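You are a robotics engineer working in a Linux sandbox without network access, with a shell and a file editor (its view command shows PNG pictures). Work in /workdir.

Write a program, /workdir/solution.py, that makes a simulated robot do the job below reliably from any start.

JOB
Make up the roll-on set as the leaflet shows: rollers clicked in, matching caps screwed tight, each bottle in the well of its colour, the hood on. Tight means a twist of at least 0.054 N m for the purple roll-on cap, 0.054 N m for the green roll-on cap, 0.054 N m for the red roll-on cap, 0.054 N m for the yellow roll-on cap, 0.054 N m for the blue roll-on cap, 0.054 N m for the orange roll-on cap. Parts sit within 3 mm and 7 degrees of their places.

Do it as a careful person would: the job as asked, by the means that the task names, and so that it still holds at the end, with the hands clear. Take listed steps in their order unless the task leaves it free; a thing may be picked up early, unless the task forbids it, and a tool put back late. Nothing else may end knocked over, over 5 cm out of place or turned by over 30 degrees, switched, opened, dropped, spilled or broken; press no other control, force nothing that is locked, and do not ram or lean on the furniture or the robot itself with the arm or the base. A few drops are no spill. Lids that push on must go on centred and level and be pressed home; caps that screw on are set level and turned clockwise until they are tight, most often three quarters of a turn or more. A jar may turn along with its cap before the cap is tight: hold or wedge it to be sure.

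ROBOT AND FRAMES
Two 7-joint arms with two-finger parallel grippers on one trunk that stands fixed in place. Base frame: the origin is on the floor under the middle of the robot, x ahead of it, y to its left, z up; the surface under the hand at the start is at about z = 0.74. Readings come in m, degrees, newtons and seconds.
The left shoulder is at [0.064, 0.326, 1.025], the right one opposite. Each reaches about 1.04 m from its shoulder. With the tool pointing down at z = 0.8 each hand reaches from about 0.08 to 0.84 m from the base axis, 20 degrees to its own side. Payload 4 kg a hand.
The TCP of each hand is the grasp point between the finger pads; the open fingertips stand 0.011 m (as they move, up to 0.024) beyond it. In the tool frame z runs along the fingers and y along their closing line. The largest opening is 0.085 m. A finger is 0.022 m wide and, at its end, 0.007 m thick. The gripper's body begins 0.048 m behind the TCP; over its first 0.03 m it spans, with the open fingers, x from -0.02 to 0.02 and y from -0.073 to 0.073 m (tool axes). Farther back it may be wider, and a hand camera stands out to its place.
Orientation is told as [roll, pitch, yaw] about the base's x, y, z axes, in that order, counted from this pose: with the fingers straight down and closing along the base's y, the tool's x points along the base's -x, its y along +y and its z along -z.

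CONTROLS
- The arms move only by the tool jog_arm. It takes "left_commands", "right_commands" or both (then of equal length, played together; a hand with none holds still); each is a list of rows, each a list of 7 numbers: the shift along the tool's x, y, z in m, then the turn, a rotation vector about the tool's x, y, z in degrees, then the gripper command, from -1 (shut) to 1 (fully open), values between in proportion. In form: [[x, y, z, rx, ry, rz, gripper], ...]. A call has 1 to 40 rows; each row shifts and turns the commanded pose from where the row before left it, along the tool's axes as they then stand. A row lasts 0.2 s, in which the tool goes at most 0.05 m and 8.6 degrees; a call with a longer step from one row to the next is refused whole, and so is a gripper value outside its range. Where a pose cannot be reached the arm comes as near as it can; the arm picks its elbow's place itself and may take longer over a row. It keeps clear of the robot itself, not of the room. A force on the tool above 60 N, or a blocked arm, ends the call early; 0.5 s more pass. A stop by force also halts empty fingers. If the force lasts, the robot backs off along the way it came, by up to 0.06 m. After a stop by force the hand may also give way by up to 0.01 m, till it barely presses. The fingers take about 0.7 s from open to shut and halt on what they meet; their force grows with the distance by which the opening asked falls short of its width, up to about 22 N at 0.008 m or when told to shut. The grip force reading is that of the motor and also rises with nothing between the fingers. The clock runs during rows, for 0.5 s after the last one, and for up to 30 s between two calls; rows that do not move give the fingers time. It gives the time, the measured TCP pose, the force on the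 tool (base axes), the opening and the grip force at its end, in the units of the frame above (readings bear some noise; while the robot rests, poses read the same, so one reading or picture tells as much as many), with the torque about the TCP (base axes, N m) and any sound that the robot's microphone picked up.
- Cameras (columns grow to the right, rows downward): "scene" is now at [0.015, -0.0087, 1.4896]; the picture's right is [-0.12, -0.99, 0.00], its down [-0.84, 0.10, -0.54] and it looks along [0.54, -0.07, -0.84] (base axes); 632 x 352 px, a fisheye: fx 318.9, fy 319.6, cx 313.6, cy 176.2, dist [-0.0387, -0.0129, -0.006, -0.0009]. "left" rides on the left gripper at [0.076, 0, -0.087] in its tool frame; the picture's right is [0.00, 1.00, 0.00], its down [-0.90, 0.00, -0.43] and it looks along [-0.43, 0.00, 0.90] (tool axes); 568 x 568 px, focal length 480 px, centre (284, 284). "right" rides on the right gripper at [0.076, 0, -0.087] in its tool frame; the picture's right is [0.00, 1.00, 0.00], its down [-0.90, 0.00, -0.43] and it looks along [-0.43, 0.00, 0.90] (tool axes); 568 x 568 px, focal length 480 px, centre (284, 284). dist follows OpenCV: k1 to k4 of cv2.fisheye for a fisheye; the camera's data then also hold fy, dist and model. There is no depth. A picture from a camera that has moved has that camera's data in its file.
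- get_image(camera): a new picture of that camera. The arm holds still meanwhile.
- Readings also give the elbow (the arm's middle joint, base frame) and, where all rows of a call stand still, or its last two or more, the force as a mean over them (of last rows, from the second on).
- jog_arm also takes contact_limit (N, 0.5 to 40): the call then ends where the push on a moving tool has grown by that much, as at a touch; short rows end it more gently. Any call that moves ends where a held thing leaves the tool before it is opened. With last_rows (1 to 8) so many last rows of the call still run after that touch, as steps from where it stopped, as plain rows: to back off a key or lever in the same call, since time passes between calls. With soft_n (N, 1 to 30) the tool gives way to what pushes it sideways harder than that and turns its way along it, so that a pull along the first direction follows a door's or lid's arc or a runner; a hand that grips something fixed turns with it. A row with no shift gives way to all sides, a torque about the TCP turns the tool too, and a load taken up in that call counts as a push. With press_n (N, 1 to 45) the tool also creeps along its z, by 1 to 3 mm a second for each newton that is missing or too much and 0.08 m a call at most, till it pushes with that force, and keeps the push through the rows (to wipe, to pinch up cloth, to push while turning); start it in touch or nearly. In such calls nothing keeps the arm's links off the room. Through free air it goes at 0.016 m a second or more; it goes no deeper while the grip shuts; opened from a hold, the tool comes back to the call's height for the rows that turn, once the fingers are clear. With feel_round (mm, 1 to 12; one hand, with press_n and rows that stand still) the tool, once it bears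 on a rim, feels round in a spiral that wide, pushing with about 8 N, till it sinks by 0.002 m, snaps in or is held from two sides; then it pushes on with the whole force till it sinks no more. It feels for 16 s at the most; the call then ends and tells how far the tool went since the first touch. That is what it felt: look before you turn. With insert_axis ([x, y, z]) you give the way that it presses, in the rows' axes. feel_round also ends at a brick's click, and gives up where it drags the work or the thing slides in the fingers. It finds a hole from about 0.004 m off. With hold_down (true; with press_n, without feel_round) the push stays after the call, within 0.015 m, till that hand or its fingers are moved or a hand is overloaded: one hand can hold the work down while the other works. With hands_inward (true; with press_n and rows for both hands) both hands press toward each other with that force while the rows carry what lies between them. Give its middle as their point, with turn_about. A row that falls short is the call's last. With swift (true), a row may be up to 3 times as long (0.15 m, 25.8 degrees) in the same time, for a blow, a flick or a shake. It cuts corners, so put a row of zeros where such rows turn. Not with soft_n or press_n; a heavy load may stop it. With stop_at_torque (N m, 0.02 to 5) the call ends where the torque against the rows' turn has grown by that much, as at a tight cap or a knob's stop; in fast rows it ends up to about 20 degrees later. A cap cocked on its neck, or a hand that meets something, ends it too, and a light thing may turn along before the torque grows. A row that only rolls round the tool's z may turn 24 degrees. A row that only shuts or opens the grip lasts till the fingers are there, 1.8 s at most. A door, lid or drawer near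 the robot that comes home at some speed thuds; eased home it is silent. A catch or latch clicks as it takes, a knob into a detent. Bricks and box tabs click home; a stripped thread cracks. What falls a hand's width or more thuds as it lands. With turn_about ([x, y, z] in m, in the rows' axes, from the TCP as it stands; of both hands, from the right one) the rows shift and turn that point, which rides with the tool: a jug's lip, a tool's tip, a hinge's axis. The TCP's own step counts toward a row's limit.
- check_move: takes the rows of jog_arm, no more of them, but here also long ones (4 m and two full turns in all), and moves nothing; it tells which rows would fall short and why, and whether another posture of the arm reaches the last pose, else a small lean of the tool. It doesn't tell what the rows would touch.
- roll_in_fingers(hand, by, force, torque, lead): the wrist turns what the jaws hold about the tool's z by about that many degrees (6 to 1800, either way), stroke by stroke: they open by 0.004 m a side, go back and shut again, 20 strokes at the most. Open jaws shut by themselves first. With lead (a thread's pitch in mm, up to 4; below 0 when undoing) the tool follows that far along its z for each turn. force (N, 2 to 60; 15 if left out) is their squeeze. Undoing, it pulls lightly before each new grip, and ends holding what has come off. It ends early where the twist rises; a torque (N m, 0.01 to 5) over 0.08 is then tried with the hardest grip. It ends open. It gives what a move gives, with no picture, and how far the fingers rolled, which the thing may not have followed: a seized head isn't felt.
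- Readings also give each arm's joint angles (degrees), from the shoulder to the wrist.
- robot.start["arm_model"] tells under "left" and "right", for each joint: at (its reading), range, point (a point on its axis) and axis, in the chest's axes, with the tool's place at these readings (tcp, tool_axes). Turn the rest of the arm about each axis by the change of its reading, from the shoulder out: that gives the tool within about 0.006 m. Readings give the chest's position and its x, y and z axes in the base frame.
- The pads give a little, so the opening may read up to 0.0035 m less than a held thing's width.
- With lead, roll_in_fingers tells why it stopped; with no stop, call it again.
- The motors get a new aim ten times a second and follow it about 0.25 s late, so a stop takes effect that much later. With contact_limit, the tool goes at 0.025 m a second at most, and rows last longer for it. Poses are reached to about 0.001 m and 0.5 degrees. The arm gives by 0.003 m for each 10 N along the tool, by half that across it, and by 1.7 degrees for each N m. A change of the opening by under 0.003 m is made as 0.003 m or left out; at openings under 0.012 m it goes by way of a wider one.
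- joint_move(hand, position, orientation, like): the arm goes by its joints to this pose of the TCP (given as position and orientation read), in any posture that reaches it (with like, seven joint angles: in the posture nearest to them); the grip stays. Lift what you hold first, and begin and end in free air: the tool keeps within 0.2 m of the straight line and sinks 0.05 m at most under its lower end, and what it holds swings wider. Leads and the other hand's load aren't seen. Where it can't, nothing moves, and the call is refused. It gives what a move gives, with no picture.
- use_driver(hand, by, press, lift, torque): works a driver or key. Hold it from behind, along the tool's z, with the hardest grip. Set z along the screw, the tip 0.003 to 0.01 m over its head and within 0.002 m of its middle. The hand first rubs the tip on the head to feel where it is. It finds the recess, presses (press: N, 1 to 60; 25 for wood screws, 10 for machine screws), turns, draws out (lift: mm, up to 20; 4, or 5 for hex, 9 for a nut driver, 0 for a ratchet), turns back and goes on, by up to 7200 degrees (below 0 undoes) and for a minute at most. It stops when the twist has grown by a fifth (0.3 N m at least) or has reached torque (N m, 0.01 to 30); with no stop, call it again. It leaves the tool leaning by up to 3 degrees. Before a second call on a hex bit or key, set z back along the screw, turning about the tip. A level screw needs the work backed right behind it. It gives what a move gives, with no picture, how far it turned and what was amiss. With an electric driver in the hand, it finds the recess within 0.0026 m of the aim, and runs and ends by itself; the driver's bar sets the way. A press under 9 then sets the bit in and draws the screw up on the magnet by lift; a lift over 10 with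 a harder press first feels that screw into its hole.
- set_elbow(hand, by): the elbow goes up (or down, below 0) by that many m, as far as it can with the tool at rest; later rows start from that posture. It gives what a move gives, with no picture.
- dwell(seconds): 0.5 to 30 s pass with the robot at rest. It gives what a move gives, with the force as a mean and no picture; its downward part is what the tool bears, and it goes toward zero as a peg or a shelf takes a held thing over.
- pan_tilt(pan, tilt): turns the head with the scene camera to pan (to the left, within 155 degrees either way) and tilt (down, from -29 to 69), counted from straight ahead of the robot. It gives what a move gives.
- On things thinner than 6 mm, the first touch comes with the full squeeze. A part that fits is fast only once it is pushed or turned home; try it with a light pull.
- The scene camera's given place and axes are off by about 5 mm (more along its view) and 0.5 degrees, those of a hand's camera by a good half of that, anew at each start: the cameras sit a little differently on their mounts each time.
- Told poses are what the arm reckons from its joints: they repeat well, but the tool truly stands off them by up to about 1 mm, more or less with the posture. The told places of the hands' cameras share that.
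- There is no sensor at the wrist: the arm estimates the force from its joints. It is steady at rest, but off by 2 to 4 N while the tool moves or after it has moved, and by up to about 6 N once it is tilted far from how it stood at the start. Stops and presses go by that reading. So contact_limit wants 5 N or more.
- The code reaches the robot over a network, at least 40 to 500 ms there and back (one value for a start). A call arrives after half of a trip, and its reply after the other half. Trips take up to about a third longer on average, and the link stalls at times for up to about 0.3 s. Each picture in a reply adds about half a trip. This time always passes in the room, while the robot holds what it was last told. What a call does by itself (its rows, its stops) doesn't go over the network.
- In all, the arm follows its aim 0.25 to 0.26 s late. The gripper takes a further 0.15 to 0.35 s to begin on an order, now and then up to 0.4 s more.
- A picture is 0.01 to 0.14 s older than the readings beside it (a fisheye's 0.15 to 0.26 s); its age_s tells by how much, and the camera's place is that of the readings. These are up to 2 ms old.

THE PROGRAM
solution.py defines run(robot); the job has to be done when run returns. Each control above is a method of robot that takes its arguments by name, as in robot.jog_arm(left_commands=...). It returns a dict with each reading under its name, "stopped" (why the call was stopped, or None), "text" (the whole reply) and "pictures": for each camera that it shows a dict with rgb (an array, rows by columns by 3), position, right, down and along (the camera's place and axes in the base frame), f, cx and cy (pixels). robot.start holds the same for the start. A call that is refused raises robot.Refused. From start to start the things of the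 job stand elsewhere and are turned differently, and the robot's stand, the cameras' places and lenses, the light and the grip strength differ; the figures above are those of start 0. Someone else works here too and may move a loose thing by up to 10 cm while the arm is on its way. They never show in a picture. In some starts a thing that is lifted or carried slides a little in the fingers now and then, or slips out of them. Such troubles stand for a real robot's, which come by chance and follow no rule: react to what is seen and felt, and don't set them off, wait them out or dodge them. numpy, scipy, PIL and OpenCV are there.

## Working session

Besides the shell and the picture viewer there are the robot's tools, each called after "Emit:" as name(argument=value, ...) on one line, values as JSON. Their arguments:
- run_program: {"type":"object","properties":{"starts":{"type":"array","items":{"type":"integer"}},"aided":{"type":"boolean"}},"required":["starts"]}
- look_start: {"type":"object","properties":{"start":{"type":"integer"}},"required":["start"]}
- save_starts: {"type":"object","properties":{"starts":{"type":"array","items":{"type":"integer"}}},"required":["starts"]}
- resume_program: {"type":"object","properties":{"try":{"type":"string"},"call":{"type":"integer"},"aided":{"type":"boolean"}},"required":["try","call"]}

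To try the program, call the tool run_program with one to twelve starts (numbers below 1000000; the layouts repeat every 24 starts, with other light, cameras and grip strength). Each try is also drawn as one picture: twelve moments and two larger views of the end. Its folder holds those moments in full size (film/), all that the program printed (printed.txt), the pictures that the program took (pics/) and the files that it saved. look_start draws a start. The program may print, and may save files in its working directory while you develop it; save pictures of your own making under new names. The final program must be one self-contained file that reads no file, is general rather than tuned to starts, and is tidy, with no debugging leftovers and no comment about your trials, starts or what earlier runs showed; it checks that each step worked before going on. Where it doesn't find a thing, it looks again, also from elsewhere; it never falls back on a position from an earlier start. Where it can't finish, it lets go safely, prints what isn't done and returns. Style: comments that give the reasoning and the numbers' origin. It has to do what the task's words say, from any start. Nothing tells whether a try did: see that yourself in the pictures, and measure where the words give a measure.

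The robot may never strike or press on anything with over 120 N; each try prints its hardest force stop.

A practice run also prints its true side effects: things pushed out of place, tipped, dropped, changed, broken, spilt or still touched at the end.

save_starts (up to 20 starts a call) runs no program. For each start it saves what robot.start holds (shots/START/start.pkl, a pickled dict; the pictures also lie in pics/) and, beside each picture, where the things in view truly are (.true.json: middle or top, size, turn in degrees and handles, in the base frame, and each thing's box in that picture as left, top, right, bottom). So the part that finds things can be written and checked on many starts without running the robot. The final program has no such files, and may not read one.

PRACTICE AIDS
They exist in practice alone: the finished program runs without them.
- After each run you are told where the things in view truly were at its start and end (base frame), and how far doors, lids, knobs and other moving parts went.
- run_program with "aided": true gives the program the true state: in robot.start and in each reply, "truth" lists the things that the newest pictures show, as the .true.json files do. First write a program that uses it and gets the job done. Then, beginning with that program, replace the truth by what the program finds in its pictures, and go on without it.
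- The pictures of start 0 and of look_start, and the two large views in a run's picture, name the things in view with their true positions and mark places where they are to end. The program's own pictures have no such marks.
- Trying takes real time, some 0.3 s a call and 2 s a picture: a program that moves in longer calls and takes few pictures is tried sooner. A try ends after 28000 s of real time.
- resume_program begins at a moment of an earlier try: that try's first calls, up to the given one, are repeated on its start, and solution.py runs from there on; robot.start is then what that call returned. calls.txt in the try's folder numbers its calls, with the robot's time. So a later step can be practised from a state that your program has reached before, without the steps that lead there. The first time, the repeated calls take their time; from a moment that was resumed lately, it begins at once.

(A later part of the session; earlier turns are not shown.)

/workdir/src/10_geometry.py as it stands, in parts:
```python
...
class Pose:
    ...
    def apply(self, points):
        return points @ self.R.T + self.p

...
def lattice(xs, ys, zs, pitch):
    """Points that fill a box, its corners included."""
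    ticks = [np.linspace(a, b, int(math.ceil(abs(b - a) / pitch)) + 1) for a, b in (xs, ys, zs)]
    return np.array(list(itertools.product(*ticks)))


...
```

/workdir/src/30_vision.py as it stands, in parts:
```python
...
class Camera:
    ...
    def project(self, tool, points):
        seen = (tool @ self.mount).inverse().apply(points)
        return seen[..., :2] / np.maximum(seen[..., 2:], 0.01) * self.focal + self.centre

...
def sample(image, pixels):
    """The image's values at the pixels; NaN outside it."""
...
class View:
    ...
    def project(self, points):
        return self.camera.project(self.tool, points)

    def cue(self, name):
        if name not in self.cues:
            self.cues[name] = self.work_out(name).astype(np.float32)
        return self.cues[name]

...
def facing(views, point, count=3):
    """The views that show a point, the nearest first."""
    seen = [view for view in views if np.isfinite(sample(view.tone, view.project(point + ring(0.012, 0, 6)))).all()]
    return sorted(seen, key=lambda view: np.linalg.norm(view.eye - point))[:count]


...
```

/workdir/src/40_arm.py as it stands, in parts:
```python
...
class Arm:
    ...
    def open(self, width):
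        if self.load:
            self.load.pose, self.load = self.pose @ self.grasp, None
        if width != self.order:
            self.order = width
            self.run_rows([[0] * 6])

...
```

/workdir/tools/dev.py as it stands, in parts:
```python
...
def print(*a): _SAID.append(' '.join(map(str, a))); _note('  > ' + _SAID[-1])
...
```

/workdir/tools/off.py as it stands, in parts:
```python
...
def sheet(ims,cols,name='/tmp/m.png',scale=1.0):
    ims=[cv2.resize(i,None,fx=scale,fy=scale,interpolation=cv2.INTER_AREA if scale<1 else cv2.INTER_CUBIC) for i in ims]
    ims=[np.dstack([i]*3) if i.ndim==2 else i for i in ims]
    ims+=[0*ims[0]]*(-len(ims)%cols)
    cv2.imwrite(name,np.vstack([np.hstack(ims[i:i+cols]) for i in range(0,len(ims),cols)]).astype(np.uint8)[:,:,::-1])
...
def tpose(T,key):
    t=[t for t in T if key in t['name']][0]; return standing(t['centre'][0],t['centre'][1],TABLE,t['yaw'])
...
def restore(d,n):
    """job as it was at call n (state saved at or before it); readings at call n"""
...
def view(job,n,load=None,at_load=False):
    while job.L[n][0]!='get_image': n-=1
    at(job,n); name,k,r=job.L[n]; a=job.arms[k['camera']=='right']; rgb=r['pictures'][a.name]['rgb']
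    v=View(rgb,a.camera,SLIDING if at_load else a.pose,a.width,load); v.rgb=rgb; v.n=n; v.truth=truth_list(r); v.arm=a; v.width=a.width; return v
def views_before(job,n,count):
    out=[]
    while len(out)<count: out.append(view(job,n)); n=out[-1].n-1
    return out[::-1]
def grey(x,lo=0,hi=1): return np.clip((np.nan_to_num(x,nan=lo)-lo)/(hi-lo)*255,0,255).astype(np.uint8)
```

```bash
cd /workdir; cat src/60_job.py
```

```text
# ---------------------------------------------------------------- the job

# For each kind: how far it goes into its place, and how much too high it may end.
FITS = {"block": (RECESS_DEPTH, 0.003), "bottle": (WELL_DEPTH, 0.008), "roller": (0.007, 0.0045),
        "cap": (0.0165, 0.003), "hood": (0.081, 0.005)}
# A cap that rests on its thread has its open end this far above the bottle's bottom; two turns take it 5 mm down.
CAP_REST, CAP_TRAVEL, THREAD_PITCH = 0.0575, 0.005, 2.6
# The job asks for 0.054 N m. The wrist's reading is rough, so nearly twice that is given.
TIGHT = 0.1
# A true part's outline has a contrast of 0.35 or more.
SEEN = 0.25
# A plan that costs this much has a finger within 2 mm of something, or a joint at its end.
AWKWARD = 10.0


class Job:
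    def __init__(self, robot):
        self.link, self.room = Link(robot), Room()
        self.arms = [Arm(self.link, self.room, name) for name in ("left", "right")]
        self.calibrated = False
        self.wells = {}
        self.surveys = 0
        self.shake = 0.0

    def alone(self, arm):
        for other in self.arms:
            if other is not arm:
                other.park()

    def need(self, kind, colour=None):
        thing = self.room.one(kind, colour)
        if thing is None:
            raise Trouble(f"the {Thing(kind, None, colour)} is nowhere to be seen")
        return thing

    def besides(self, *things):
        """All other parts but those in the hands."""
        return [t for t in self.room.things if t not in things and t not in [arm.load for arm in self.arms]]

    # ------------------------------------------------------------ taking stock

    def sweep(self):
        """Overlapping views straight down on the table, each time from other places."""
        views, axes = [], tool_axes(0, 25.5)
        aside = level_way(137.5 * self.surveys) * 0.035 * (self.surveys > 0)
        self.surveys += 1
        for arm, ys in zip(self.arms, ((0.36, 0.22, 0.08), (-0.47, -0.33, -0.19, -0.05))):
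            self.alone(arm)
            arm.open(FULL_OPENING)
            for row, x in enumerate((0.44, 0.58, 0.72)):
                for y in ys[::(-1) ** row]:
                    arm.travel(Pose(aside + [x, y, TABLE + 0.38] - axes @ arm.camera.mount.p, axes))
                    views.append(arm.look())
        return views

    def check_set(self, views):
        """Finds the set again, and takes out of it any part that is not seen in its place."""
        room, plinth = self.room, self.room.fitted("plinth")
        sighting = Sighting(facing(views, plinth.middle, 4), SHAPES["plinth"], "dark", self.besides(plinth))
        found = sighting.refine(plinth.pose, 0.008, 3.0)
        if sighting.contrast(found) < SEEN * 0.6:
            matches = find_box(views, "plinth", [])
            if not matches:
                raise Trouble("the plinth is nowhere to be seen")
            found = max(matches, key=lambda match: match[1])[0].pose
        room.move_set(found @ plinth.pose.inverse())
        for thing in room.all("roller") + room.all("cap"):
            if thing.fitted and not thing.fast:
                sighting = sight_of(facing(views, thing.middle, 4), thing, [])
                thing.fitted = sighting.contrast(sighting.refine(thing.pose, 0.003, 0.0)) > SEEN * 0.6

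    def take_stock(self, views):
        """Finds every part that is not yet in the set, and maps what else is on the table."""
        room = self.room
        room.things = [thing for thing in room.things if thing.fitted]
        room.table = table_cells(views)

        def keep(found, count=1):
            for thing, score in sorted(found, key=lambda match: -match[1]):
                apart = all(np.linalg.norm(thing.middle - other.middle) > 0.01 for other in room.things)
                if score > SEEN and apart and count > 0:
                    room.things.append(thing)
                    count -= 1

        for kind in ("block", "plinth", "hood"):
            if not room.one(kind):
                keep(find_box(views, kind, room.things))
        for colour in COLOURS:
            if not room.one("cap", colour):
                keep(find_round(views, "cap", colour, room.things, 1))
        missing = [colour for colour in COLOURS if not room.one("bottle", colour)]
        bottles = find_round(views, "bottle", None, room.things, len(missing)) if missing else []
        for colour in missing:
            keep([match for match in bottles if match[0].colour == colour])
        missing = len(COLOURS) - len(room.all("roller"))
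        if missing:
            keep(find_round(views, "roller", None, room.things, missing), missing)
        room.set_heights(foreign_heights(views, room.things))

    def calibrate_cameras(self, views):
        """Each camera looks at the block from all four sides."""
        block = self.need("block")
        for arm in self.arms[::-1]:
            self.alone(arm)
            choices = [[(block.pose.yaw + side + off, tilt, 0.21) for off in (0, 20, -20) for tilt in (0, 12, 25, 38, 50)]
                       for side in (0, 90, 180, 270)]
            around = [view for view in (arm.view_of(block.middle, choice) for choice in choices) if view]
            far = facing([view for view in views if view.camera is arm.camera], block.middle, 2)
            block.pose = calibrate(arm.camera, around + far, block.pose)
        self.calibrated = True

    def survey(self):
        views = self.sweep()
        if not self.calibrated:
            learn_wood(views)
            self.take_stock(views)
            self.calibrate_cameras(views)
        if self.room.fitted("plinth"):
            self.check_set(views)
        self.take_stock(views)
        self.need("hood")
        self.need("plinth").fitted = True

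    # ------------------------------------------------------------ taking and putting

    def locate(self, thing, views):
        """Measures a loose part again from close by."""
        sighting = sight_of(views, thing, self.room.things)
        thing.pose = sighting.refine(thing.pose, 0.006, 12.0 if thing.lies else 2.0 * (thing.kind in BOXES), 0.0006)
        if sighting.contrast(thing.pose) < SEEN * 0.8:
            raise Trouble(f"the {thing} is not where it was")

    def orient(self, arm, thing):
        """From above, a lying cap's ends look alike and the block's labels do not show: it takes a slanting look."""
        self.alone(arm)
        if thing.kind == "block":
            choices = [[(thing.pose.yaw + side + off, tilt, 0.24) for off in (0, 25, -25) for tilt in (60, -10, 50, 0)]
                       for side in (90, 270)]
            views = [view for view in (arm.view_of(thing.middle, choice) for choice in choices) if view]
            self.locate(thing, views)
            self.wells = read_block(views, thing)
        else:
            axis = heading_of(thing.pose.R[:, 2])
            view = arm.view_of(thing.middle, [(axis + side, tilt, 0.18) for tilt in (60, -10, 50, 0) for side in (0, 180)])
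            if view:
                self.locate(thing, [view])
                if open_end_lead([view], thing) < 0:
                    thing.pose = turned_over(thing)
        thing.oriented = True

    def pick_up(self, thing, plan):
        arm = plan.arm
        width, opening = GRIPS[thing.kind][:2]
        self.alone(arm)
        arm.open(opening)
        tool = grip_pose(thing, *plan.grip)
        self.locate(thing, arm.view_pair(tool, thing.pose.apply(np.vstack(SHAPES[thing.kind])), tool.R[:, 1]))
        tool = grip_pose(thing, *plan.grip)
        arm.step_over(tool + -0.06 * tool.R[:, 2])
        arm.feel_along(tool, tool.R[:, 2], 0.03)
        arm.shut()
        if abs(arm.width - width) > 0.003:
            raise Trouble(f"the fingers did not get the {thing}")
        # The pads square the part and bring it to their middle.
        grasp = as_held(thing, tool) + tool.R.T @ (tool.p - arm.pose.p) * [1, 0, 1]
        arm.load, arm.grasp, arm.taken_at, arm.held_width = thing, grasp, arm.pose, arm.width
        arm.look(at_load=True)
        arm.shift(UP * 0.03, step=0.01)

    def let_go(self, arm):
        arm.open(min(FULL_OPENING, arm.width + RELEASE))
        arm.jog(arm.chain.within_reach(arm.pose + -0.05 * arm.pose.R[:, 2]), step=0.01)

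    def put_down(self, arm, tool):
        """Sets the load on the table, with the tool at about this pose."""
        arm.travel(arm.chain.within_reach(tool + UP * 0.03))
        arm.jog(tool + UP * 0.008, step=0.005)
        arm.jog(tool + -0.001 * UP, step=0.002, contact_limit=6)
        self.let_go(arm)

    def free_places(self, thing):
        """Roomy poses on the table: for the hood out of the hands' way to the set, for a small part well within reach."""
        room = self.room
        lane = self.need("plinth").pose.apply(lattice((-0.16, 0.16), (-0.4, 0.0), (0.02, 0.02), 0.04))
        places = []
        for (x, y, _), heading in itertools.product(lattice((0.36, 0.72), (-0.44, 0.36), (0, 0), 0.04), (0, 45, 90, -45)):
            if thing.kind in ("roller", "cap"):
                pose = lying(x, y, TABLE + ROUND[thing.kind][0], heading)
            else:
                pose = standing(x, y, TABLE, heading)
            points = pose.apply(thing.points())
            if all(room.on_table(points + 0.04 * way) for way in ring(1.0, 0, 4)):
                worth = min(room.clearance(points, [thing]), 0.07)
                if thing.kind == "hood":
                    worth += min(Thing("hood", pose).distance(lane).min(), 0.06)
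                else:
                    worth -= 0.1 * abs(x - 0.5) + 0.02 * abs(y)
                places.append((worth, pose))
        return [pose for _, pose in sorted(places, key=lambda place: -place[0])[:12]]

    def put_aside(self, thing, plan=None):
        plan = plan or plan_move(self.arms, thing, self.free_places(thing), (), self.shake)
        if plan.cost == math.inf:
            raise Trouble(f"no hand can move the {thing}")
        self.pick_up(thing, plan)
        self.put_down(plan.arm, plan.goal @ plan.arm.grasp.inverse())

    # ------------------------------------------------------------ fitting parts into the set

    def seat(self, kind, colour):
        """The pose that a part has in the set."""
        plinth = self.need("plinth").pose
        if kind in BOXES:
            return plinth + UP * ((BLOCK_SEAT if kind == "block" else HOOD_SEAT) - TABLE)
        if kind == "bottle":
            return plinth @ Pose([self.wells[colour], 0, BOTTLE_SEAT - TABLE])
        return self.room.fitted("bottle", colour).pose + UP * (BOTTLE_HEIGHT if kind == "roller" else CAP_REST)

    def align_set(self, arm, tool, shape, cue, pose, others=()):
        """Looks at one feature of the set from near the tool's pose and moves the whole set with it; gives that motion."""
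        whole = shape is SHAPES["plinth"]
        across, apart = (pose.R @ [0.8, 0.6, 0], 0.14) if whole else (tool.R[:, 1], 0.07)
        sighting = Sighting(arm.view_pair(tool, pose.apply(np.vstack(shape)), across, apart), shape, cue, others)
        found = sighting.refine(pose, 0.006, 2.0 * whole, 0.0005)
        if sighting.contrast(found) < SEEN * 0.6:
            raise Trouble("the set is not where it was")
        motion = Pose([*found.p[:2], pose.p[2]], found.R) @ pose.inverse()
        self.room.move_set(motion)
        return motion

    def aim_ahead(self, thing, plan):
        """The block and the hood hide the plinth's ends from the hand that holds them, so it looks beforehand."""
        plinth = self.need("plinth")
        self.alone(plan.arm)
        tool = plan.goal @ as_held(thing, grip_pose(thing, *plan.grip)).inverse()
        hover = Pose([*plinth.pose.p[:2], TABLE + 0.11], tool.R)
        plan.goal = self.align_set(plan.arm, hover, SHAPES["plinth"], "dark", plinth.pose, self.besides(plinth)) @ plan.goal

    def aim(self, arm, goal, colour):
        """Looks at the place that the load goes to; gives the goal as it is seen now."""
        room, kind = self.room, arm.load.kind
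        tool = goal @ arm.grasp.inverse() + UP * FITS[kind][0]
        if kind == "bottle":
            return self.align_set(arm, tool, WELL, "dark", goal, [t for t in room.all("bottle") if t.fitted]) @ goal
        if kind in ROUND:
            return self.align_set(arm, tool, NECK, "dark", room.fitted("bottle", colour).pose, room.all("roller", colour)) @ goal
        plinth = room.one("plinth")
        views = arm.view_pair(tool, plinth.pose.apply(plinth.points()), goal.R[:, 1], 0.12)
        if Sighting(views, SHAPES["plinth"], "dark", self.besides(plinth)).contrast(plinth.pose) < SEEN * 0.6:
            raise Trouble("the set is not where it was")
        return goal

    def lower(self, arm, goal):
        """Sets the load down till it touches. Where that is too high, it is tried again a little to each side."""
        entry, gap = FITS[arm.load.kind]
        tool = goal @ arm.grasp.inverse()
        arm.step_over(tool + UP * (entry + 0.012))
        arm.look(at_load=True)
        for offset in [np.zeros(3), *ring(0.001, 0, 4) @ self.need("plinth").pose.R.T]:
            arm.creep(tool + offset + UP * (entry + 0.003))
            # The force reading is rough, so a touch counts only if it comes twice.
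            for _ in range(2):
                arm.jog(tool + offset + -0.004 * UP, step=0.002, contact_limit=6)
                if arm.pose.p[2] - tool.p[2] < gap:
                    return
            arm.shift(UP * 0.008, step=0.004)
        arm.jog(tool + UP * (entry + 0.012), step=0.01)
        raise Trouble(f"the {arm.load} does not go in")

    def fit(self, kind, colour):
        """Brings one part to its place, or first does what that needs: a closer look, or making room."""
        room, seat, hood = self.room, self.seat(kind, colour), self.need("hood")
        goals = [seat, seat @ standing(0, 0, 0, 180)] if kind == "hood" else [seat]
        below = [thing for thing in room.things if thing.fitted and (thing.colour == colour or kind in BOXES)]
        thing = self.need(kind, colour) if kind != "roller" else next((t for t in room.all(kind) if not t.fitted), None)
        if thing is None:
            raise Trouble("a roller is nowhere to be seen")
        if not thing.oriented and (kind == "block" or kind == "cap" and thing.lies):
            self.orient(self.arms[int(thing.middle[1] < 0)], thing)
        plan = plan_move(self.arms, thing, goals, below, self.shake)
        if plan.cost > AWKWARD and thing is not hood:
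            aside = plan_move(self.arms, thing, self.free_places(thing), (), self.shake)
            if aside.cost > AWKWARD or plan.cost == math.inf:
                room.things.remove(hood)
                without = plan_move(self.arms, thing, goals, below, self.shake)
                room.things.append(hood)
                if without.cost < min(plan.cost, aside.cost + AWKWARD) - AWKWARD / 2:
                    return self.put_aside(hood)
            if aside.cost < plan.cost - AWKWARD / 2:
                return self.put_aside(thing, aside)
        if plan.cost == math.inf:
            raise Trouble(f"no hand can bring the {thing} to its place")
        if kind in BOXES:
            self.aim_ahead(thing, plan)
        self.pick_up(thing, plan)
        goal = self.aim(plan.arm, plan.goal, colour)
        snaps = self.link.snaps
        self.lower(plan.arm, goal)
        self.let_go(plan.arm)
        thing.pose, thing.colour, thing.fitted = goal, colour, True
        thing.fast = kind == "roller" and self.link.snaps > snaps

    # ------------------------------------------------------------ making parts fast

    def press(self, kind, colour):
        """Presses a roller's ball with the side of the shut fingers. It snaps in at about 19 N."""
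        roller = self.room.fitted(kind, colour)
        skip = [roller, self.room.fitted("bottle", colour)]
        arm = min(self.arms, key=lambda arm: np.linalg.norm(arm.pose.p - roller.pose.p))
        pose, cost = level_pose(arm, roller.pose.p + UP * (ROUND[kind][2] + 0.011), 90, 0.0, skip)
        if cost > AWKWARD:
            return self.put_aside(self.need("hood"))
        self.alone(arm)
        arm.travel(pose + UP * 0.02)
        arm.shut()
        arm.creep(pose + UP * 0.005)
        snaps = self.link.snaps
        for force in (24, 34):
            arm.jog(pose + -0.035 * UP, step=0.0015, contact_limit=force)
            arm.jog(pose + UP * 0.005, step=0.005)
            if self.link.snaps > snaps:
                roller.fast = True
                break
        arm.shift(UP * 0.02)
        if not roller.fast:
            raise Trouble(f"the {roller} did not snap in")

    def turning_plan(self, bottle):
        """The arm that turns a bottle's cap, its pose, and how the bottle is moved for that.
        A hand that points straight down does not reach a far set. The other hand then lifts the bottle
        by 1 mm a degree and leans it toward the robot, about the middle of what stays in the well."""
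        for lean in range(0, 13, 2):
            pivot = Pose(bottle.pose.p + UP * (WELL_DEPTH - lean / 1000) / 2, self.need("plinth").pose.R)
            motion = (pivot + UP * lean / 1000) @ Pose([0, 0, 0], turn("x", lean)) @ pivot.inverse()
            choices = []
            for arm, heading in itertools.product(self.arms, range(0, 360, 15)):
                pose = motion @ Pose(bottle.pose.p + UP * (CAP_REST + 0.0375), tool_axes(heading))
                joints, stretch = arm.chain.posture(pose), arm.chain.stretch(pose + UP * 0.03)
                if joints is not None and stretch < arm.chain.reach - 0.006:
                    choices.append((arm.chain.strain(joints) + (joints[6] / 40) ** 2 + stretch * 50, arm, pose))
            if choices:
                return *min(choices, key=lambda choice: choice[0])[1:], lean, motion
        raise Trouble(f"no hand gets above the {bottle}")

    def tighten(self, kind, colour):
        """One hand holds the bottle from the front while the other turns the cap from above."""
        room = self.room
        bottle, cap = room.fitted("bottle", colour), room.fitted(kind, colour)
        turner, _, lean, _ = self.turning_plan(bottle)
        holder = self.arms[turner is self.arms[0]]
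        skip = [thing for thing in room.things if thing.fitted and thing.colour == colour] + [room.one("block")]
        # At this height the pads are 3 mm above the block and 4 mm under the tight cap.
        hold, cost = level_pose(holder, bottle.pose.p + UP * (0.037 + lean * 0.0004), 82 - lean, 0.028, skip)
        if cost > AWKWARD:
            return self.put_aside(self.need("hood"))
        self.alone(holder)
        holder.open(0.028)
        hold = self.align_set(holder, hold, SHAPES[kind], colour, cap.pose) @ hold
        holder.step_over(hold + -0.06 * hold.R[:, 2])
        holder.feel_along(hold, hold.R[:, 2], 0.04)
        holder.shut()
        if abs(holder.width - GRIPS["bottle"][0]) > 0.003:
            raise Trouble(f"the fingers did not get the {bottle}")
        _, above, _, motion = self.turning_plan(bottle)
        if lean:
            holder.jog(motion @ hold, step=0.002)
        turner.open(0.028)
        above = self.align_set(turner, above, SHAPES[kind], colour, motion @ cap.pose) @ above
        turner.step_over(above + -0.03 * above.R[:, 2])
        turner.feel_along(above, above.R[:, 2], 0.025)
        # The first stop may be a catch in the thread; a second one at once shows that the cap is tight.
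        stops = 0
        for _ in range(6):
            reply = self.link.call("roll_in_fingers", hand=turner.name, by=360, force=15, torque=TIGHT, lead=THREAD_PITCH)
            stops = stops + 1 if "torque" in (reply["stopped"] or "") else 0
            if stops == 2:
                break
        turner.order = turner.width
        turner.jog(turner.chain.within_reach(turner.pose + -0.04 * above.R[:, 2]), step=0.01)
        if lean:
            holder.jog(hold, step=0.002)
        self.let_go(holder)
        if stops < 2:
            raise Trouble(f"the {cap} does not come tight")
        cap.pose, cap.fast = cap.pose + -CAP_TRAVEL * UP, True

    # ------------------------------------------------------------ the order of work

    def open_steps(self):
        """What is still to do, in the leaflet's order."""
        row = sorted(COLOURS, key=lambda colour: self.wells.get(colour, 0))
        steps = [("fit", "block", None)] + [("fit", "bottle", colour) for colour in row]
        steps += [(action, "roller", colour) for colour in row for action in ("fit", "press")]
        steps += [(action, "cap", colour) for action in ("fit", "tighten") for colour in row]
        steps += [("fit", "hood", None)]
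        parts = [self.room.fitted(kind, colour) for _, kind, colour in steps]
        return [step for step, part in zip(steps, parts) if not (part and (step[0] == "fit" or part.fast))]

    def back_off(self):
        """Puts what a hand holds back where it came from, and draws both hands out of the work."""
        for arm in sorted(self.arms, key=lambda arm: -arm.pose.p[2]):
            try:
                if arm.load:
                    self.put_down(arm, arm.taken_at)
                elif arm.pose.p[2] < TABLE + 0.13:
                    self.let_go(arm)
                arm.park()
            except Trouble as trouble:
                print(trouble)

    def work(self):
        tries, failures, surveyed = collections.Counter(), collections.Counter(), False
        while self.open_steps():
            step = action, kind, colour = self.open_steps()[0]
            tries[step] += 1
            if failures[step] > 5 or tries[step] > 16:
                break
            self.shake = 2.0 * failures[step]
            try:
                if surveyed:
                    getattr(self, action)(kind, colour)
                else:
                    self.survey()
                surveyed = True
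            except Trouble as trouble:
                print(f"{trouble}; looking again")
                failures[step] += 1
                surveyed = False
                self.back_off()
        self.back_off()
        for action, kind, colour in self.open_steps():
            print(f"not done: {action} the {Thing(kind, None, colour)}")


def run(robot):
    Job(robot).work()
```

```bash
cd /workdir; cat tools/dev.py tools/off.py tools/n.sh tools/mk.sh; cat /tmp/v.py /tmp/r.py /tmp/t3.py; ls runs; ls
```

```text
# ======================= development wrapper (never part of the final file)
import pickle as _pk, time as _tm, traceback as _tb, sys as _sys
np.set_printoptions(precision=1, suppress=True, linewidth=200)
_run = run; _T0 = _tm.time()
def _truth(r):
    T = (r.get('truth') if isinstance(r, dict) else None) or []
    return T['things'] if isinstance(T, dict) else T
class _Rec:
    def __init__(s, robot):
        s._r = robot; s.Refused = robot.Refused; s.start = robot.start; s.n = 0; s.log = open('log.pkl', 'wb'); s.truth = []; s.t = 0
        _pk.dump(('start', {}, robot.start), s.log)
    def __getattr__(s, name):
        def f(**k):
            s.n += 1
            try: r = getattr(s._r, name)(**k)
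            except s.Refused as e:
                _pk.dump((name, k, str(e)), s.log); raise
            _pk.dump((name, k, r), s.log); s.log.flush()
            if name == 'get_image': s.truth = _truth(r)
            s.t = r.get('t', s.t)
            heard = [l for l in r['text'].split('\n') if 'heard' in l]
            if r.get('stopped') or heard:
                h = k.get('hand') or ('left' if 'left_commands' in k else 'right')
                _note('     [%d %s] %s %s z=%.4f F=%s %s' % (s.n, name, (r.get('stopped') or '')[:90], heard or '', r[h + '_position'][2], r[h + '_wrist_force'], r.get('fingers rolled', '')))
            return r
        return f
_NOTES = None
def _note(text):
    global _NOTES
    _NOTES = _NOTES or open('notes.txt', 'w')
    _NOTES.write(text + '\n'); _NOTES.flush()
_KEY = {'block': 'well block', 'roller': 'insert', 'cap': 'roll-on cap', 'bottle': 'roll-on bottle', 'hood': 'display hood', 'plinth': 'plinth'}
def _err(thing, pose=None):
    t = Thing(thing.kind, pose or thing.pose)
    c = [x for x in REC.truth if _KEY[t.kind] in x['name']]
    if not c: return ''
    x = min(c, key=lambda x: np.linalg.norm(x['centre'] - t.middle))
    e = 1000 * (t.middle - x['centre'])
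    return 'err %s' % e + (' yaw %.1f' % (wrap(2 * (t.pose.yaw - x['yaw'])) / 2) if t.kind in BOXES else ' h %.0f' % wrap(heading_of(t.pose.R[:, 2]) - x['yaw']) if t.lies and t.kind == 'cap' else '') + ' tilt %s' % x.get('tilt')
def _hook(cls, name, after=None, before=None):
    f = getattr(cls, name)
    def g(self, *a, **k):
        if before: before(self, *a, **k)
        r = f(self, *a, **k)
        if after: after(self, r, *a, **k)
        return r
    g.__name__ = name
    setattr(cls, name, g)
for _n in ('fit', 'press', 'tighten', 'survey', 'put_aside', 'drag'):
    if hasattr(Job, _n): _hook(Job, _n, before=lambda s, *a, _n=_n, **k: _note('%s %s  (call %d, t=%.0f, real %.0f, cpu %.0f)' % (_n, ' '.join(map(str, a[:2])), REC.n, REC.t, _tm.time() - _T0, _tm.process_time())))
_hook(Job, 'take_stock', lambda s, r, *a: _note('  stock ' + ', '.join('%s(%.3f,%.3f%s)' % (t, *t.middle[:2], 'L' * int(t.lies)) for t in s.room.things if not t.fitted)))
_hook(Job, 'pick_up', before=lambda s, t, p: _note('  plan %s (%.3f,%.3f) %s %s cost %.1f' % (t, *t.middle[:2], p.arm.name, p.grip, p.cost)))
_hook(Job, 'locate', lambda s, r, t, v: _note('  locate [%d] %s contrast %.2f %s' % (REC.n, t, sight_of(v, t, s.room.things).contrast(t.pose), _err(t))))
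_VP = []
_hook(Arm, 'view_pair', lambda s, r, *a: _VP.__setitem__(slice(None), r))
def _al(s, r, arm, tool, shape, cue, pose, others=()):
    p = r @ pose; kind = 'plinth' if shape is SHAPES['plinth'] else 'bottle' if shape is NECK else 'cap' if shape is SHAPES['cap'] else None
    _note('  align [%d] moved %s yaw %.2f contrast %.2f %s' % (REC.n, 1000 * (p.p - pose.p)[:2], r.yaw, Sighting(_VP, shape, cue, others).contrast(p), _err(Thing(kind, p)) if kind else _err(s.room.one('block'))))
_hook(Job, 'align_set', _al)
def _lk(s, r, at_load=False):
    if at_load and s.load:
        sg = sight_of([r], s.load, []); e = SLIDING @ s.grasp; f = sg.refine(e, 0.004, 10.0); d = SLIDING.inverse() @ f
        _note('  inhand [%d] w=%.4f c0 %.2f c %.2f shift %s spin %.1f | %s' % (REC.n, s.width, sg.contrast(e), sg.contrast(f), 1000 * (d.apply(sg.middle) - s.grasp.apply(sg.middle)), wrap(heading_of((f.R @ e.R.T)[:, 0])), _err(s.load, s.pose @ s.grasp)))
_hook(Arm, 'look', _lk)
_hook(Job, 'lower', lambda s, r, arm, goal, *a: _note('  lowered [%d] %s' % (REC.n, 1000 * (arm.pose.p - (goal @ arm.grasp.inverse()).p))))
_ti = Trouble.__init__
def _tr(self, *a): _note('  !! [%d] %s' % (REC.n, a[0])); _ti(self, *a)
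Trouble.__init__ = _tr
def _state(job):
    return dict(things=job.room.things, foreign=job.room.foreign, table=job.room.table, wells=job.wells, cams=[(a.camera.mount.p, a.camera.mount.R, a.camera.wood) for a in job.arms])
def _save(job, *a, **k):
    st = _state(job); st['things'] = [dict(t.__dict__, pose=(t.pose.p, t.pose.R)) for t in st['things']]
    if _save.last is not st['foreign']: _save.last = st['foreign']; _save.n = REC.n; np.save('foreign%d.npy' % REC.n, st['foreign'].astype(np.float16))
    st['foreign'] = 'foreign%d.npy' % _save.n
    _pk.dump(st, open('state%d.pkl' % REC.n, 'wb'))
_save.last = None
for _n in ('fit', 'press', 'tighten'): _hook(Job, _n, before=_save)
def _restore(job, path):
    st = _pk.load(open(path, 'rb')); room = job.room
    for d in st['things']:
        t = Thing(d['kind'], None); t.__dict__.update(d); t.pose = Pose(*d['pose']); room.things.append(t)
    room.foreign = np.load(path.rsplit('/', 1)[0] + '/' + st['foreign']).astype(np.float32); room.table = st['table']; job.wells = st['wells']; job.calibrated = True
    for a, (p, R, w) in zip(job.arms, st['cams']): a.camera.mount = Pose(p, R); a.camera.wood = w
_SAID = []
_print = print
def print(*a): _SAID.append(' '.join(map(str, a))); _note('  > ' + _SAID[-1])
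def run(robot):
    global REC
    REC = _Rec(robot)
    try: _run(REC)
    except Exception: _note(_tb.format_exc()); _print(_tb.format_exc()[-200:])
    _print('calls', REC.n, '|', ' | '.join([x[:40] for x in _SAID if 'not done' not in x][:6] + [x for x in _SAID if 'not done' in x][:1]))

import pickle,glob,sys,time,os
for _f in sorted(glob.glob('/workdir/src/*.py')): exec(compile(open(_f).read(),_f,'exec'))
np.set_printoptions(precision=4,suppress=True,linewidth=190)
def readlog(d):
    out=[]
    with open(f'/workdir/runs/{d}/log.pkl','rb') as f:
        while True:
            try: out.append(pickle.load(f))
            except (EOFError,pickle.UnpicklingError): return out
class FakeRobot:
    class Refused(Exception): pass
    def __init__(s,start): s.start=start
def truth_list(r):
    T=(r.get('truth') if isinstance(r,dict) else None) or []
    return T['things'] if isinstance(T,dict) else T
def load(d):
    L=readlog(d); link=Link(FakeRobot(L[0][2])); room=Room(); arms={n:Arm(link,room,n) for n in ('left','right')}
    views=[]; truth={}
    for i,(name,k,r) in enumerate(L):
        if isinstance(r,str): continue
        if 'left_position' in r: link.readings=r
        for t in truth_list(r): truth[(t['name'],)+(tuple(t['centre']) if 'insert' in t['name'] else ())]=t
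        if name=='get_image' and k['camera']!='scene':
            a=arms[k['camera']]; v=View(r['pictures'][a.name]['rgb'],a.camera,a.pose,a.width); v.arm=a.name; v.rgb=r["pictures"][a.name]["rgb"]; v.n=i; v.truth=truth_list(r); v.width=a.width; views.append(v)
    return views,list(truth.values()),arms
def sheet(ims,cols,name='/tmp/m.png',scale=1.0):
    ims=[cv2.resize(i,None,fx=scale,fy=scale,interpolation=cv2.INTER_AREA if scale<1 else cv2.INTER_CUBIC) for i in ims]
    ims=[np.dstack([i]*3) if i.ndim==2 else i for i in ims]
    ims+=[0*ims[0]]*(-len(ims)%cols)
    cv2.imwrite(name,np.vstack([np.hstack(ims[i:i+cols]) for i in range(0,len(ims),cols)]).astype(np.uint8)[:,:,::-1])
def tagged(d):
    V,T,A=load(d); learn_wood(V[:14]); tags={}
    for l in open(f'/workdir/runs/{d}/printed.txt'):
        w=l.split()
        if w and w[0]=='VIEW': tags[int(w[1])]=' '.join(w[2:-4])
    for v in V: v.tag=tags.get(v.n,'survey')
    return V,T,A
def tpose(T,key):
    t=[t for t in T if key in t['name']][0]; return standing(t['centre'][0],t['centre'][1],TABLE,t['yaw'])
def draw(v,shape,pose,im=None,col=(255,0,255)):
    im=v.rgb.copy() if im is None else im
    pts,_=outline(v,shape,pose)
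    for u in np.round(v.project(pose.apply(pts))).astype(int)[::2]:
        if 0<=u[0]<568 and 0<=u[1]<568: im[u[1],u[0]]=col
    return im
def calibrated(d):
    V,T,A=tagged(d)
    for n,a in A.items():
        t=tpose(T,'block'); calibrate(a.camera,[v for v in V if v.tag=='block' and v.arm==n]+facing([v for v in V[:14] if v.arm==n],t.p,2),t)
    return V,T,A
def restore(d,n):
    """job as it was at call n (state saved at or before it); readings at call n"""
    L=readlog(d); job=Job(FakeRobot(L[0][2]))
    ks=sorted(int(f.split('state')[1][:-4]) for f in glob.glob(f'/workdir/runs/{d}/state*.pkl')); k=max([k for k in ks if k<=n] or ks[:1])
    st=pickle.load(open(f'/workdir/runs/{d}/state{k}.pkl','rb')); room=job.room
    for dd in st['things']:
        t=Thing(dd['kind'],None); t.__dict__.update(dd); t.pose=Pose(*dd['pose']); room.things.append(t)
    room.foreign=np.load(f'/workdir/runs/{d}/'+st['foreign']).astype(np.float32); room.table=st['table']; job.wells=st['wells']; job.calibrated=True
    for a,(p,R,w) in zip(job.arms,st['cams']): a.camera.mount=Pose(p,R); a.camera.wood=w
    job.L=L; at(job,n); return job
def at(job,n):
    for name,k,r in job.L[:n+1][::-1]:
        if not isinstance(r,str) and 'left_position' in r: job.link.readings=r; return
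def view(job,n,load=None,at_load=False):
    while job.L[n][0]!='get_image': n-=1
    at(job,n); name,k,r=job.L[n]; a=job.arms[k['camera']=='right']; rgb=r['pictures'][a.name]['rgb']
    v=View(rgb,a.camera,SLIDING if at_load else a.pose,a.width,load); v.rgb=rgb; v.n=n; v.truth=truth_list(r); v.arm=a; v.width=a.width; return v
def views_before(job,n,count):
    out=[]
    while len(out)<count: out.append(view(job,n)); n=out[-1].n-1
    return out[::-1]
def grey(x,lo=0,hi=1): return np.clip((np.nan_to_num(x,nan=lo)-lo)/(hi-lo)*255,0,255).astype(np.uint8)
#!/bin/bash
# n.sh RUN [grep -v pattern]
grep -v "stock${2:+\|$2}" /workdir/runs/$1/notes.txt | sed 's/stopped in row \([0-9]*\) (\(.\)[a-z]* hand): the force on the tool changed by as much as was asked; the[ a-z]*/touch r\1 /; s/  */ /g; s/\[ /[/g' | cut -c1-150
#!/bin/bash
cd /workdir; cat src/*.py tools/dev.py > solution.py; python -m py_compile solution.py && echo built; date
exec(open('/workdir/tools/off.py').read())
L=readlog(sys.argv[1]); ims=[]
for n in sys.argv[2:]:
    n=int(n)
    while L[n][0]!='get_image': n-=1
    im=L[n][2]['pictures'][L[n][1]['camera']]['rgb'].copy(); cv2.putText(im,str(n),(5,20),0,0.6,(255,255,0),2); ims.append(im)
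sheet(ims,min(3,len(ims)),scale=1.0 if len(ims)<3 else 0.75)
exec(open('/workdir/tools/off.py').read())
for d in sys.argv[1:]:
    L=readlog(d); link=Link(FakeRobot(L[0][2])); last=L[0][2]
    for i,(n,k,r) in enumerate(L):
        if isinstance(r,str):
            h=k['hand']; print(d,i,h,'from',last[h+'_position'],np.round(last[h+'_joint angles']),'to',np.round(k['position'],3),np.round(k['orientation']),np.round(k['like']), 'other',last[('left' if h=='right' else 'right')+'_position'])
        elif 'left_position' in r: last=r
exec(open('/workdir/tools/off.py').read())
import pickle
for d in sys.argv[1:]:
    t0=time.time(); V,T,A=tagged(d); S=V[:14]; arms=list(A.values()); room=arms[0].room; things=room.things
    cache='/tmp/c_%s.pkl'%d
    if os.path.exists(cache): things+=pickle.load(open(cache,'rb'))
    else:
        things+=[Thing(k,tpose(T,k)) for k in BOXES]
        for col in COLOURS: things.append(max(find_round(S,'cap',col,things,1),key=lambda f:f[1])[0])
        for col in COLOURS: things.append(Thing('bottle',tpose([t for t in T if 'bottle' in t['name']],col),col))
        things+=[t for t,c in sorted(find_round(S,'roller',None,things,6),key=lambda f:-f[1])[:6]]
        pickle.dump(things,open(cache,'wb'))
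    room.set_heights(foreign_heights(S,things)); pl=room.one('plinth'); b=room.one('block'); pl.fitted=True
    def show(th,p):
        if p is None:
            q=plan_move(arms,th,[lying(0.5,y,TABLE+0.01,h) for y in(-0.2,0.2) for h in (0,45,-45)],things)
            return '%s:NONE(%.2f,%.2f,h%.0f)%s'%(str(th)[:5],*th.middle[:2],heading_of(th.pose.R[:,2]),q and (q.grip,round(q.cost)))
        return '%s%s>%.0f/%.0f'%(p.arm.name[0],str(list(p.grip)).replace(' ',''),heading_of((p.goal@as_held(th,grip_pose(th,*p.grip)).inverse()).R@[1,0,1]),p.cost)
    g=pl.pose+UP*0.007; print(d,pl.pose.p[:2],round(pl.pose.yaw),show(b,plan_move(arms,b,[g],[pl]))); b.pose=g; b.fitted=True; print('  ',end='')
    for th,s in zip(room.all('bottle'),WELL_STEPS):
        g=Pose(b.pose.apply(np.array([s,0,0.01]))); print(show(th,plan_move(arms,th,[g])),end=' '); th.pose=g; th.fitted=True
    for kind,h in (('roller',0.062),('cap',0.0575)):
        print('\n  ',end='')
        for th,bo in zip(room.all(kind),room.all('bottle')):
            g=bo.pose+UP*h; print(show(th,plan_move(arms,th,[g],[bo]+[t for t in room.all('roller') if np.linalg.norm(t.pose.p-g.p)<0.01])),end=' '); th.pose=g; th.fitted=True
    print('\n   hold',[[('%.0f'%heading_of(p.R[:,2]),round(float(c),1)) for p,c in (level_pose(a,bo.pose.p+UP*0.037,82,0.012,0.028,[bo,room.one('cap',bo.colour),b]+room.all('roller')) for a in arms)] for bo in room.all('bottle')[::5]],end='')
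    h=room.one('hood'); print('  hood',show(h,plan_move(arms,h,[pl.pose+UP*0.014,(pl.pose+UP*0.014)@standing(0,0,0,180)])),'%.0fs'%(time.time()-t0))
002_start1
003_start0
004_start0
005_start0
006_start0
007_start0
008_start0
009_start0
010_start0
011_start0
012_start0
013_start0
014_start0
015_start0
015_start1
015_start10
015_start11
015_start2
015_start3
015_start4
015_start5
015_start6
015_start7
015_start8
015_start9
016_start0
016_start1
016_start11
016_start3
016_start6
016_start7
016_start9
017_start2
018_start2
019_start10
019_start2
019_start5
020_start0
020_start10
020_start2
020_start5
020_start6
020_start9
__pycache__
pics
runs
shots
solution.py
src
start0
tools
```

```bash
cd /workdir; for s in 5 10 2 0 6 9; do echo == $s; tools/n.sh 020_start$s | grep -n "align\|survey\|fit block" | head -8; done
```

```text
== 5
1:survey (call 0, t=0, real 0, cpu 1)
2:fit block None (call 78, t=190, real 347, cpu 103)
4: align [92] moved [-0.1 0.8] yaw 0.04 contrast 0.23 err [0.4 8.6 0. ] yaw 0.1 tilt 0
20:survey (call 157, t=360, real 471, cpu 105)
21:fit block None (call 204, t=412, real 552, cpu 140)
23: align [220] moved [-0.3 0.5] yaw -0.07 contrast 0.24 err [-0.3 7.5 0. ] yaw 0.1 tilt 0
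39:survey (call 285, t=587, real 670, cpu 142)
40:fit block None (call 339, t=664, real 767, cpu 182)
== 10
1:survey (call 0, t=0, real 0, cpu 2)
2:fit block None (call 77, t=180, real 347, cpu 93)
4: align [90] moved [0.6 -0.7] yaw 0.21 contrast 0.23 err [-0.5 -9.4 0. ] yaw 0.1 tilt 0
20:survey (call 155, t=342, real 466, cpu 96)
21:fit block None (call 202, t=392, real 552, cpu 132)
23:survey (call 205, t=428, real 567, cpu 132)
24:fit block None (call 258, t=502, real 653, cpu 171)
26: align [269] moved [0. -1.4] yaw 0.01 contrast 0.33 err [-1. -0.8 0. ] yaw 0.0 tilt 0
== 2
1:survey (call 0, t=0, real 0, cpu 1)
3:survey (call 53, t=120, real 213, cpu 56)
5:survey (call 102, t=216, real 389, cpu 104)
6:fit block None (call 181, t=410, real 624, cpu 190)
8: align [199] moved [0.7 -0.9] yaw 0.12 contrast 0.32 err [0.8 -1.5 0. ] yaw 0.1 tilt 0
18: align [251] moved [0.9 -0.7] yaw -0.00 contrast 0.60 err [0.7 -1.2 0. ] yaw 0.1 tilt 0
25: align [281] moved [0. 0.3] yaw -0.00 contrast 0.62 err [0.8 -0.9 0. ] yaw 0.1 tilt 0
33: align [311] moved [-0.4 0.2] yaw -0.00 contrast 0.60 err [0.4 -0.8 0. ] yaw 0.1 tilt 0
== 0
1:survey (call 0, t=0, real 0, cpu 2)
2:fit block None (call 75, t=205, real 367, cpu 97)
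4:survey (call 77, t=246, real 384, cpu 97)
5:fit block None (call 123, t=307, real 480, cpu 134)
7:survey (call 125, t=343, real 496, cpu 134)
8:fit block None (call 178, t=432, real 617, cpu 173)
10:survey (call 180, t=470, real 632, cpu 173)
11:fit block None (call 226, t=533, real 728, cpu 217)
== 6
1:survey (call 0, t=0, real 0, cpu 2)
2:fit block None (call 77, t=184, real 349, cpu 95)
4:survey (call 91, t=250, real 382, cpu 95)
5:fit block None (call 137, t=303, real 473, cpu 131)
7:survey (call 145, t=360, real 499, cpu 132)
8:fit block None (call 198, t=438, real 600, cpu 168)
10:survey (call 207, t=489, real 622, cpu 168)
11:fit block None (call 253, t=543, real 713, cpu 212)
== 9
1:survey (call 0, t=0, real 0, cpu 1)
3:survey (call 53, t=110, real 198, cpu 57)
5:survey (call 102, t=198, real 340, cpu 103)
6:fit block None (call 181, t=386, real 538, cpu 187)
8: align [199] moved [0.2 0.8] yaw 0.23 contrast 0.29 err [0.1 1.2 0. ] yaw 0.4 tilt 0
19: align [250] moved [0.8 0.1] yaw 0.00 contrast 0.57 err [-0.1 0.3 0. ] yaw 0.4 tilt 0
26: align [282] moved [0.1 -1.3] yaw -0.00 contrast 0.50 err [-0. -1. 0.] yaw 0.4 tilt 0
34: align [316] moved [-0. 1.] yaw 0.00 contrast 0.63 err [-0. 0. 0.] yaw 0.4 tilt 0
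```

View /workdir/start0/pics/000_scene.png

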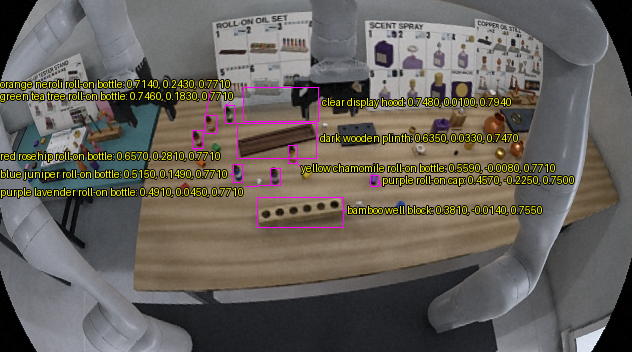

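```bash
cd /workdir; cat > /tmp/pl1.py <<'E'
exec(open('/workdir/tools/off.py').read())
# survey views + close views, with calibrated cameras
sets=[]
for d,n in (('020_start5',92),('020_start10',90),('020_start2',199),('020_start9',199),('020_start5',220),('020_start10',269)):
    job=restore(d,n); V=views_before(job,n,2); T=[t for v in V for t in v.truth]
    sets.append((d,'close',V,tpose(T,'plinth'),job))
for d in ('020_start5','020_start10','020_start2','020_start9','020_start0','020_start6'):
    job=restore(d,0); V=[view(job,i) for i,(n,k,r) in enumerate(job.L[:53]) if n=='get_image']
    T=[t for v in V for t in v.truth]; p=tpose(T,'plinth'); sets.append((d,'survey',facing(V,p.p,4),p,job))
for d,tag,V,p,job in sets:
    print(d,tag,end=' ')
    for v in V[:2]:
        tone=v.tone-v.camera.wood
        inner=p.apply(lattice((-0.11,0.11),(0.025,0.025),(0.014,0.014),0.004)); rec=p.apply(lattice((-0.1,0.1),(0.0,0.0),(0.007,0.007),0.004))
        outer=p.apply(lattice((-0.11,0.11),(-0.045,-0.045),(0.0,0.0),0.004))
        print(' rim',np.nanmedian(sample(tone,v.project(inner)),0).round(2),'rec',np.nanmedian(sample(tone,v.project(rec)),0).round(2),'out',np.nanmedian(sample(tone,v.project(outer)),0).round(2),end='')
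    print()
ims=[]
for d,tag,V,p,job in sets[6:9]:
    v=V[0]; tone=v.tone-v.camera.wood
    c=np.round(v.project(p.p)).astype(int); x0=np.clip(c[0]-200,0,168); y0=np.clip(c[1]-90,0,568-180)
    crop=lambda im: im[y0:y0+180,x0:x0+400]
    red=cv2.GaussianBlur(-tone[...,1],(0,0),1.0)
    ims+=[crop(v.rgb),crop(grey(v.cue('dark'),-0.2,1.2)),crop(grey(red,-0.05,0.25))]
sheet(ims,3)
E
OMP_NUM_THREADS=1 python /tmp/pl1.py
```

```text
020_start5 close  rim [-0.5  -0.09  0.01] rec [-0.49 -0.06  0.06] out [-0.12 -0.   -0.04] rim [-0.47 -0.07  0.04] rec [-0.61 -0.07  0.05] out [ 0.    0.   -0.01]
020_start10 close  rim [-0.68 -0.15 -0.14] rec [-0.63 -0.09 -0.  ] out [-0.39 -0.03 -0.11] rim [-0.49 -0.08 -0.01] rec [-0.67 -0.09  0.01] out [-0.22 -0.03 -0.09]
020_start2 close  rim [-0.56 -0.15 -0.19] rec [-0.35 -0.04  0.06] out [-0.32 -0.03 -0.05] rim [-0.47 -0.08 -0.04] rec [-0.37 -0.01  0.12] out [-0.11 -0.01 -0.01]
020_start9 close  rim [-0.65 -0.2  -0.22] rec [-0.47 -0.06  0.05] out [-0.03 -0.   -0.  ] rim [-0.52 -0.09 -0.02] rec [-0.58 -0.04  0.08] out [0.04 0.   0.02]
020_start5 close  rim [-0.57 -0.12 -0.05] rec [-0.54 -0.07  0.06] out [-0.14 -0.   -0.04] rim [-0.39 -0.09  0.  ] rec [-0.52 -0.07  0.06] out [ 0.08  0.   -0.01]
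020_start10 close  rim [-0.65 -0.18 -0.2 ] rec [-0.59 -0.1  -0.  ] out [-0.33 -0.04 -0.11] rim [-0.57 -0.11 -0.04] rec [-0.73 -0.1  -0.  ] out [-0.26 -0.03 -0.1 ]
020_start5 survey  rim [-0.4  -0.08  0.01] rec [-0.45 -0.05  0.09] out [ 0.01 -0.   -0.01] rim [-0.61 -0.08  0.02] rec [-0.73 -0.07  0.07] out [-0.15 -0.   -0.02]
020_start10 survey  rim [-0.56 -0.14 -0.11] rec [-0.39  0.01  0.19] out [-0.18 -0.   -0.01] rim [-0.5  -0.09 -0.01] rec [-0.63 -0.07  0.06] out [-0.27 -0.02 -0.08]
020_start2 survey  rim [-0.37 -0.04  0.07] rec [-0.72 -0.08  0.03] out [-0.79 -0.05 -0.11] rim [-0.58 -0.13 -0.15] rec [-0.5  -0.04  0.06] out [-0.39 -0.02 -0.05]
020_start9 survey  rim [-0.4  -0.11 -0.07] rec [-0.33 -0.02  0.09] out [ 0.07 -0.   -0.01] rim [-0.54 -0.08  0.01] rec [-0.72 -0.08  0.02] out [-0.1  -0.01 -0.03]
020_start0 survey  rim [-0.51 -0.1  -0.05] rec [-0.24  0.04  0.23] out [0.06 0.01 0.05] rim [-0.43 -0.02  0.13] rec [-0.46  0.    0.18] out [-0.01 -0.    0.  ]
020_start6 survey  rim [-0.47 -0.1  -0.02] rec [-0.35  0.    0.17] out [-0. -0.  0.] rim [-0.43 -0.07  0.01] rec [-0.46 -0.04  0.08] out [-0.03 -0.    0.  ]
```

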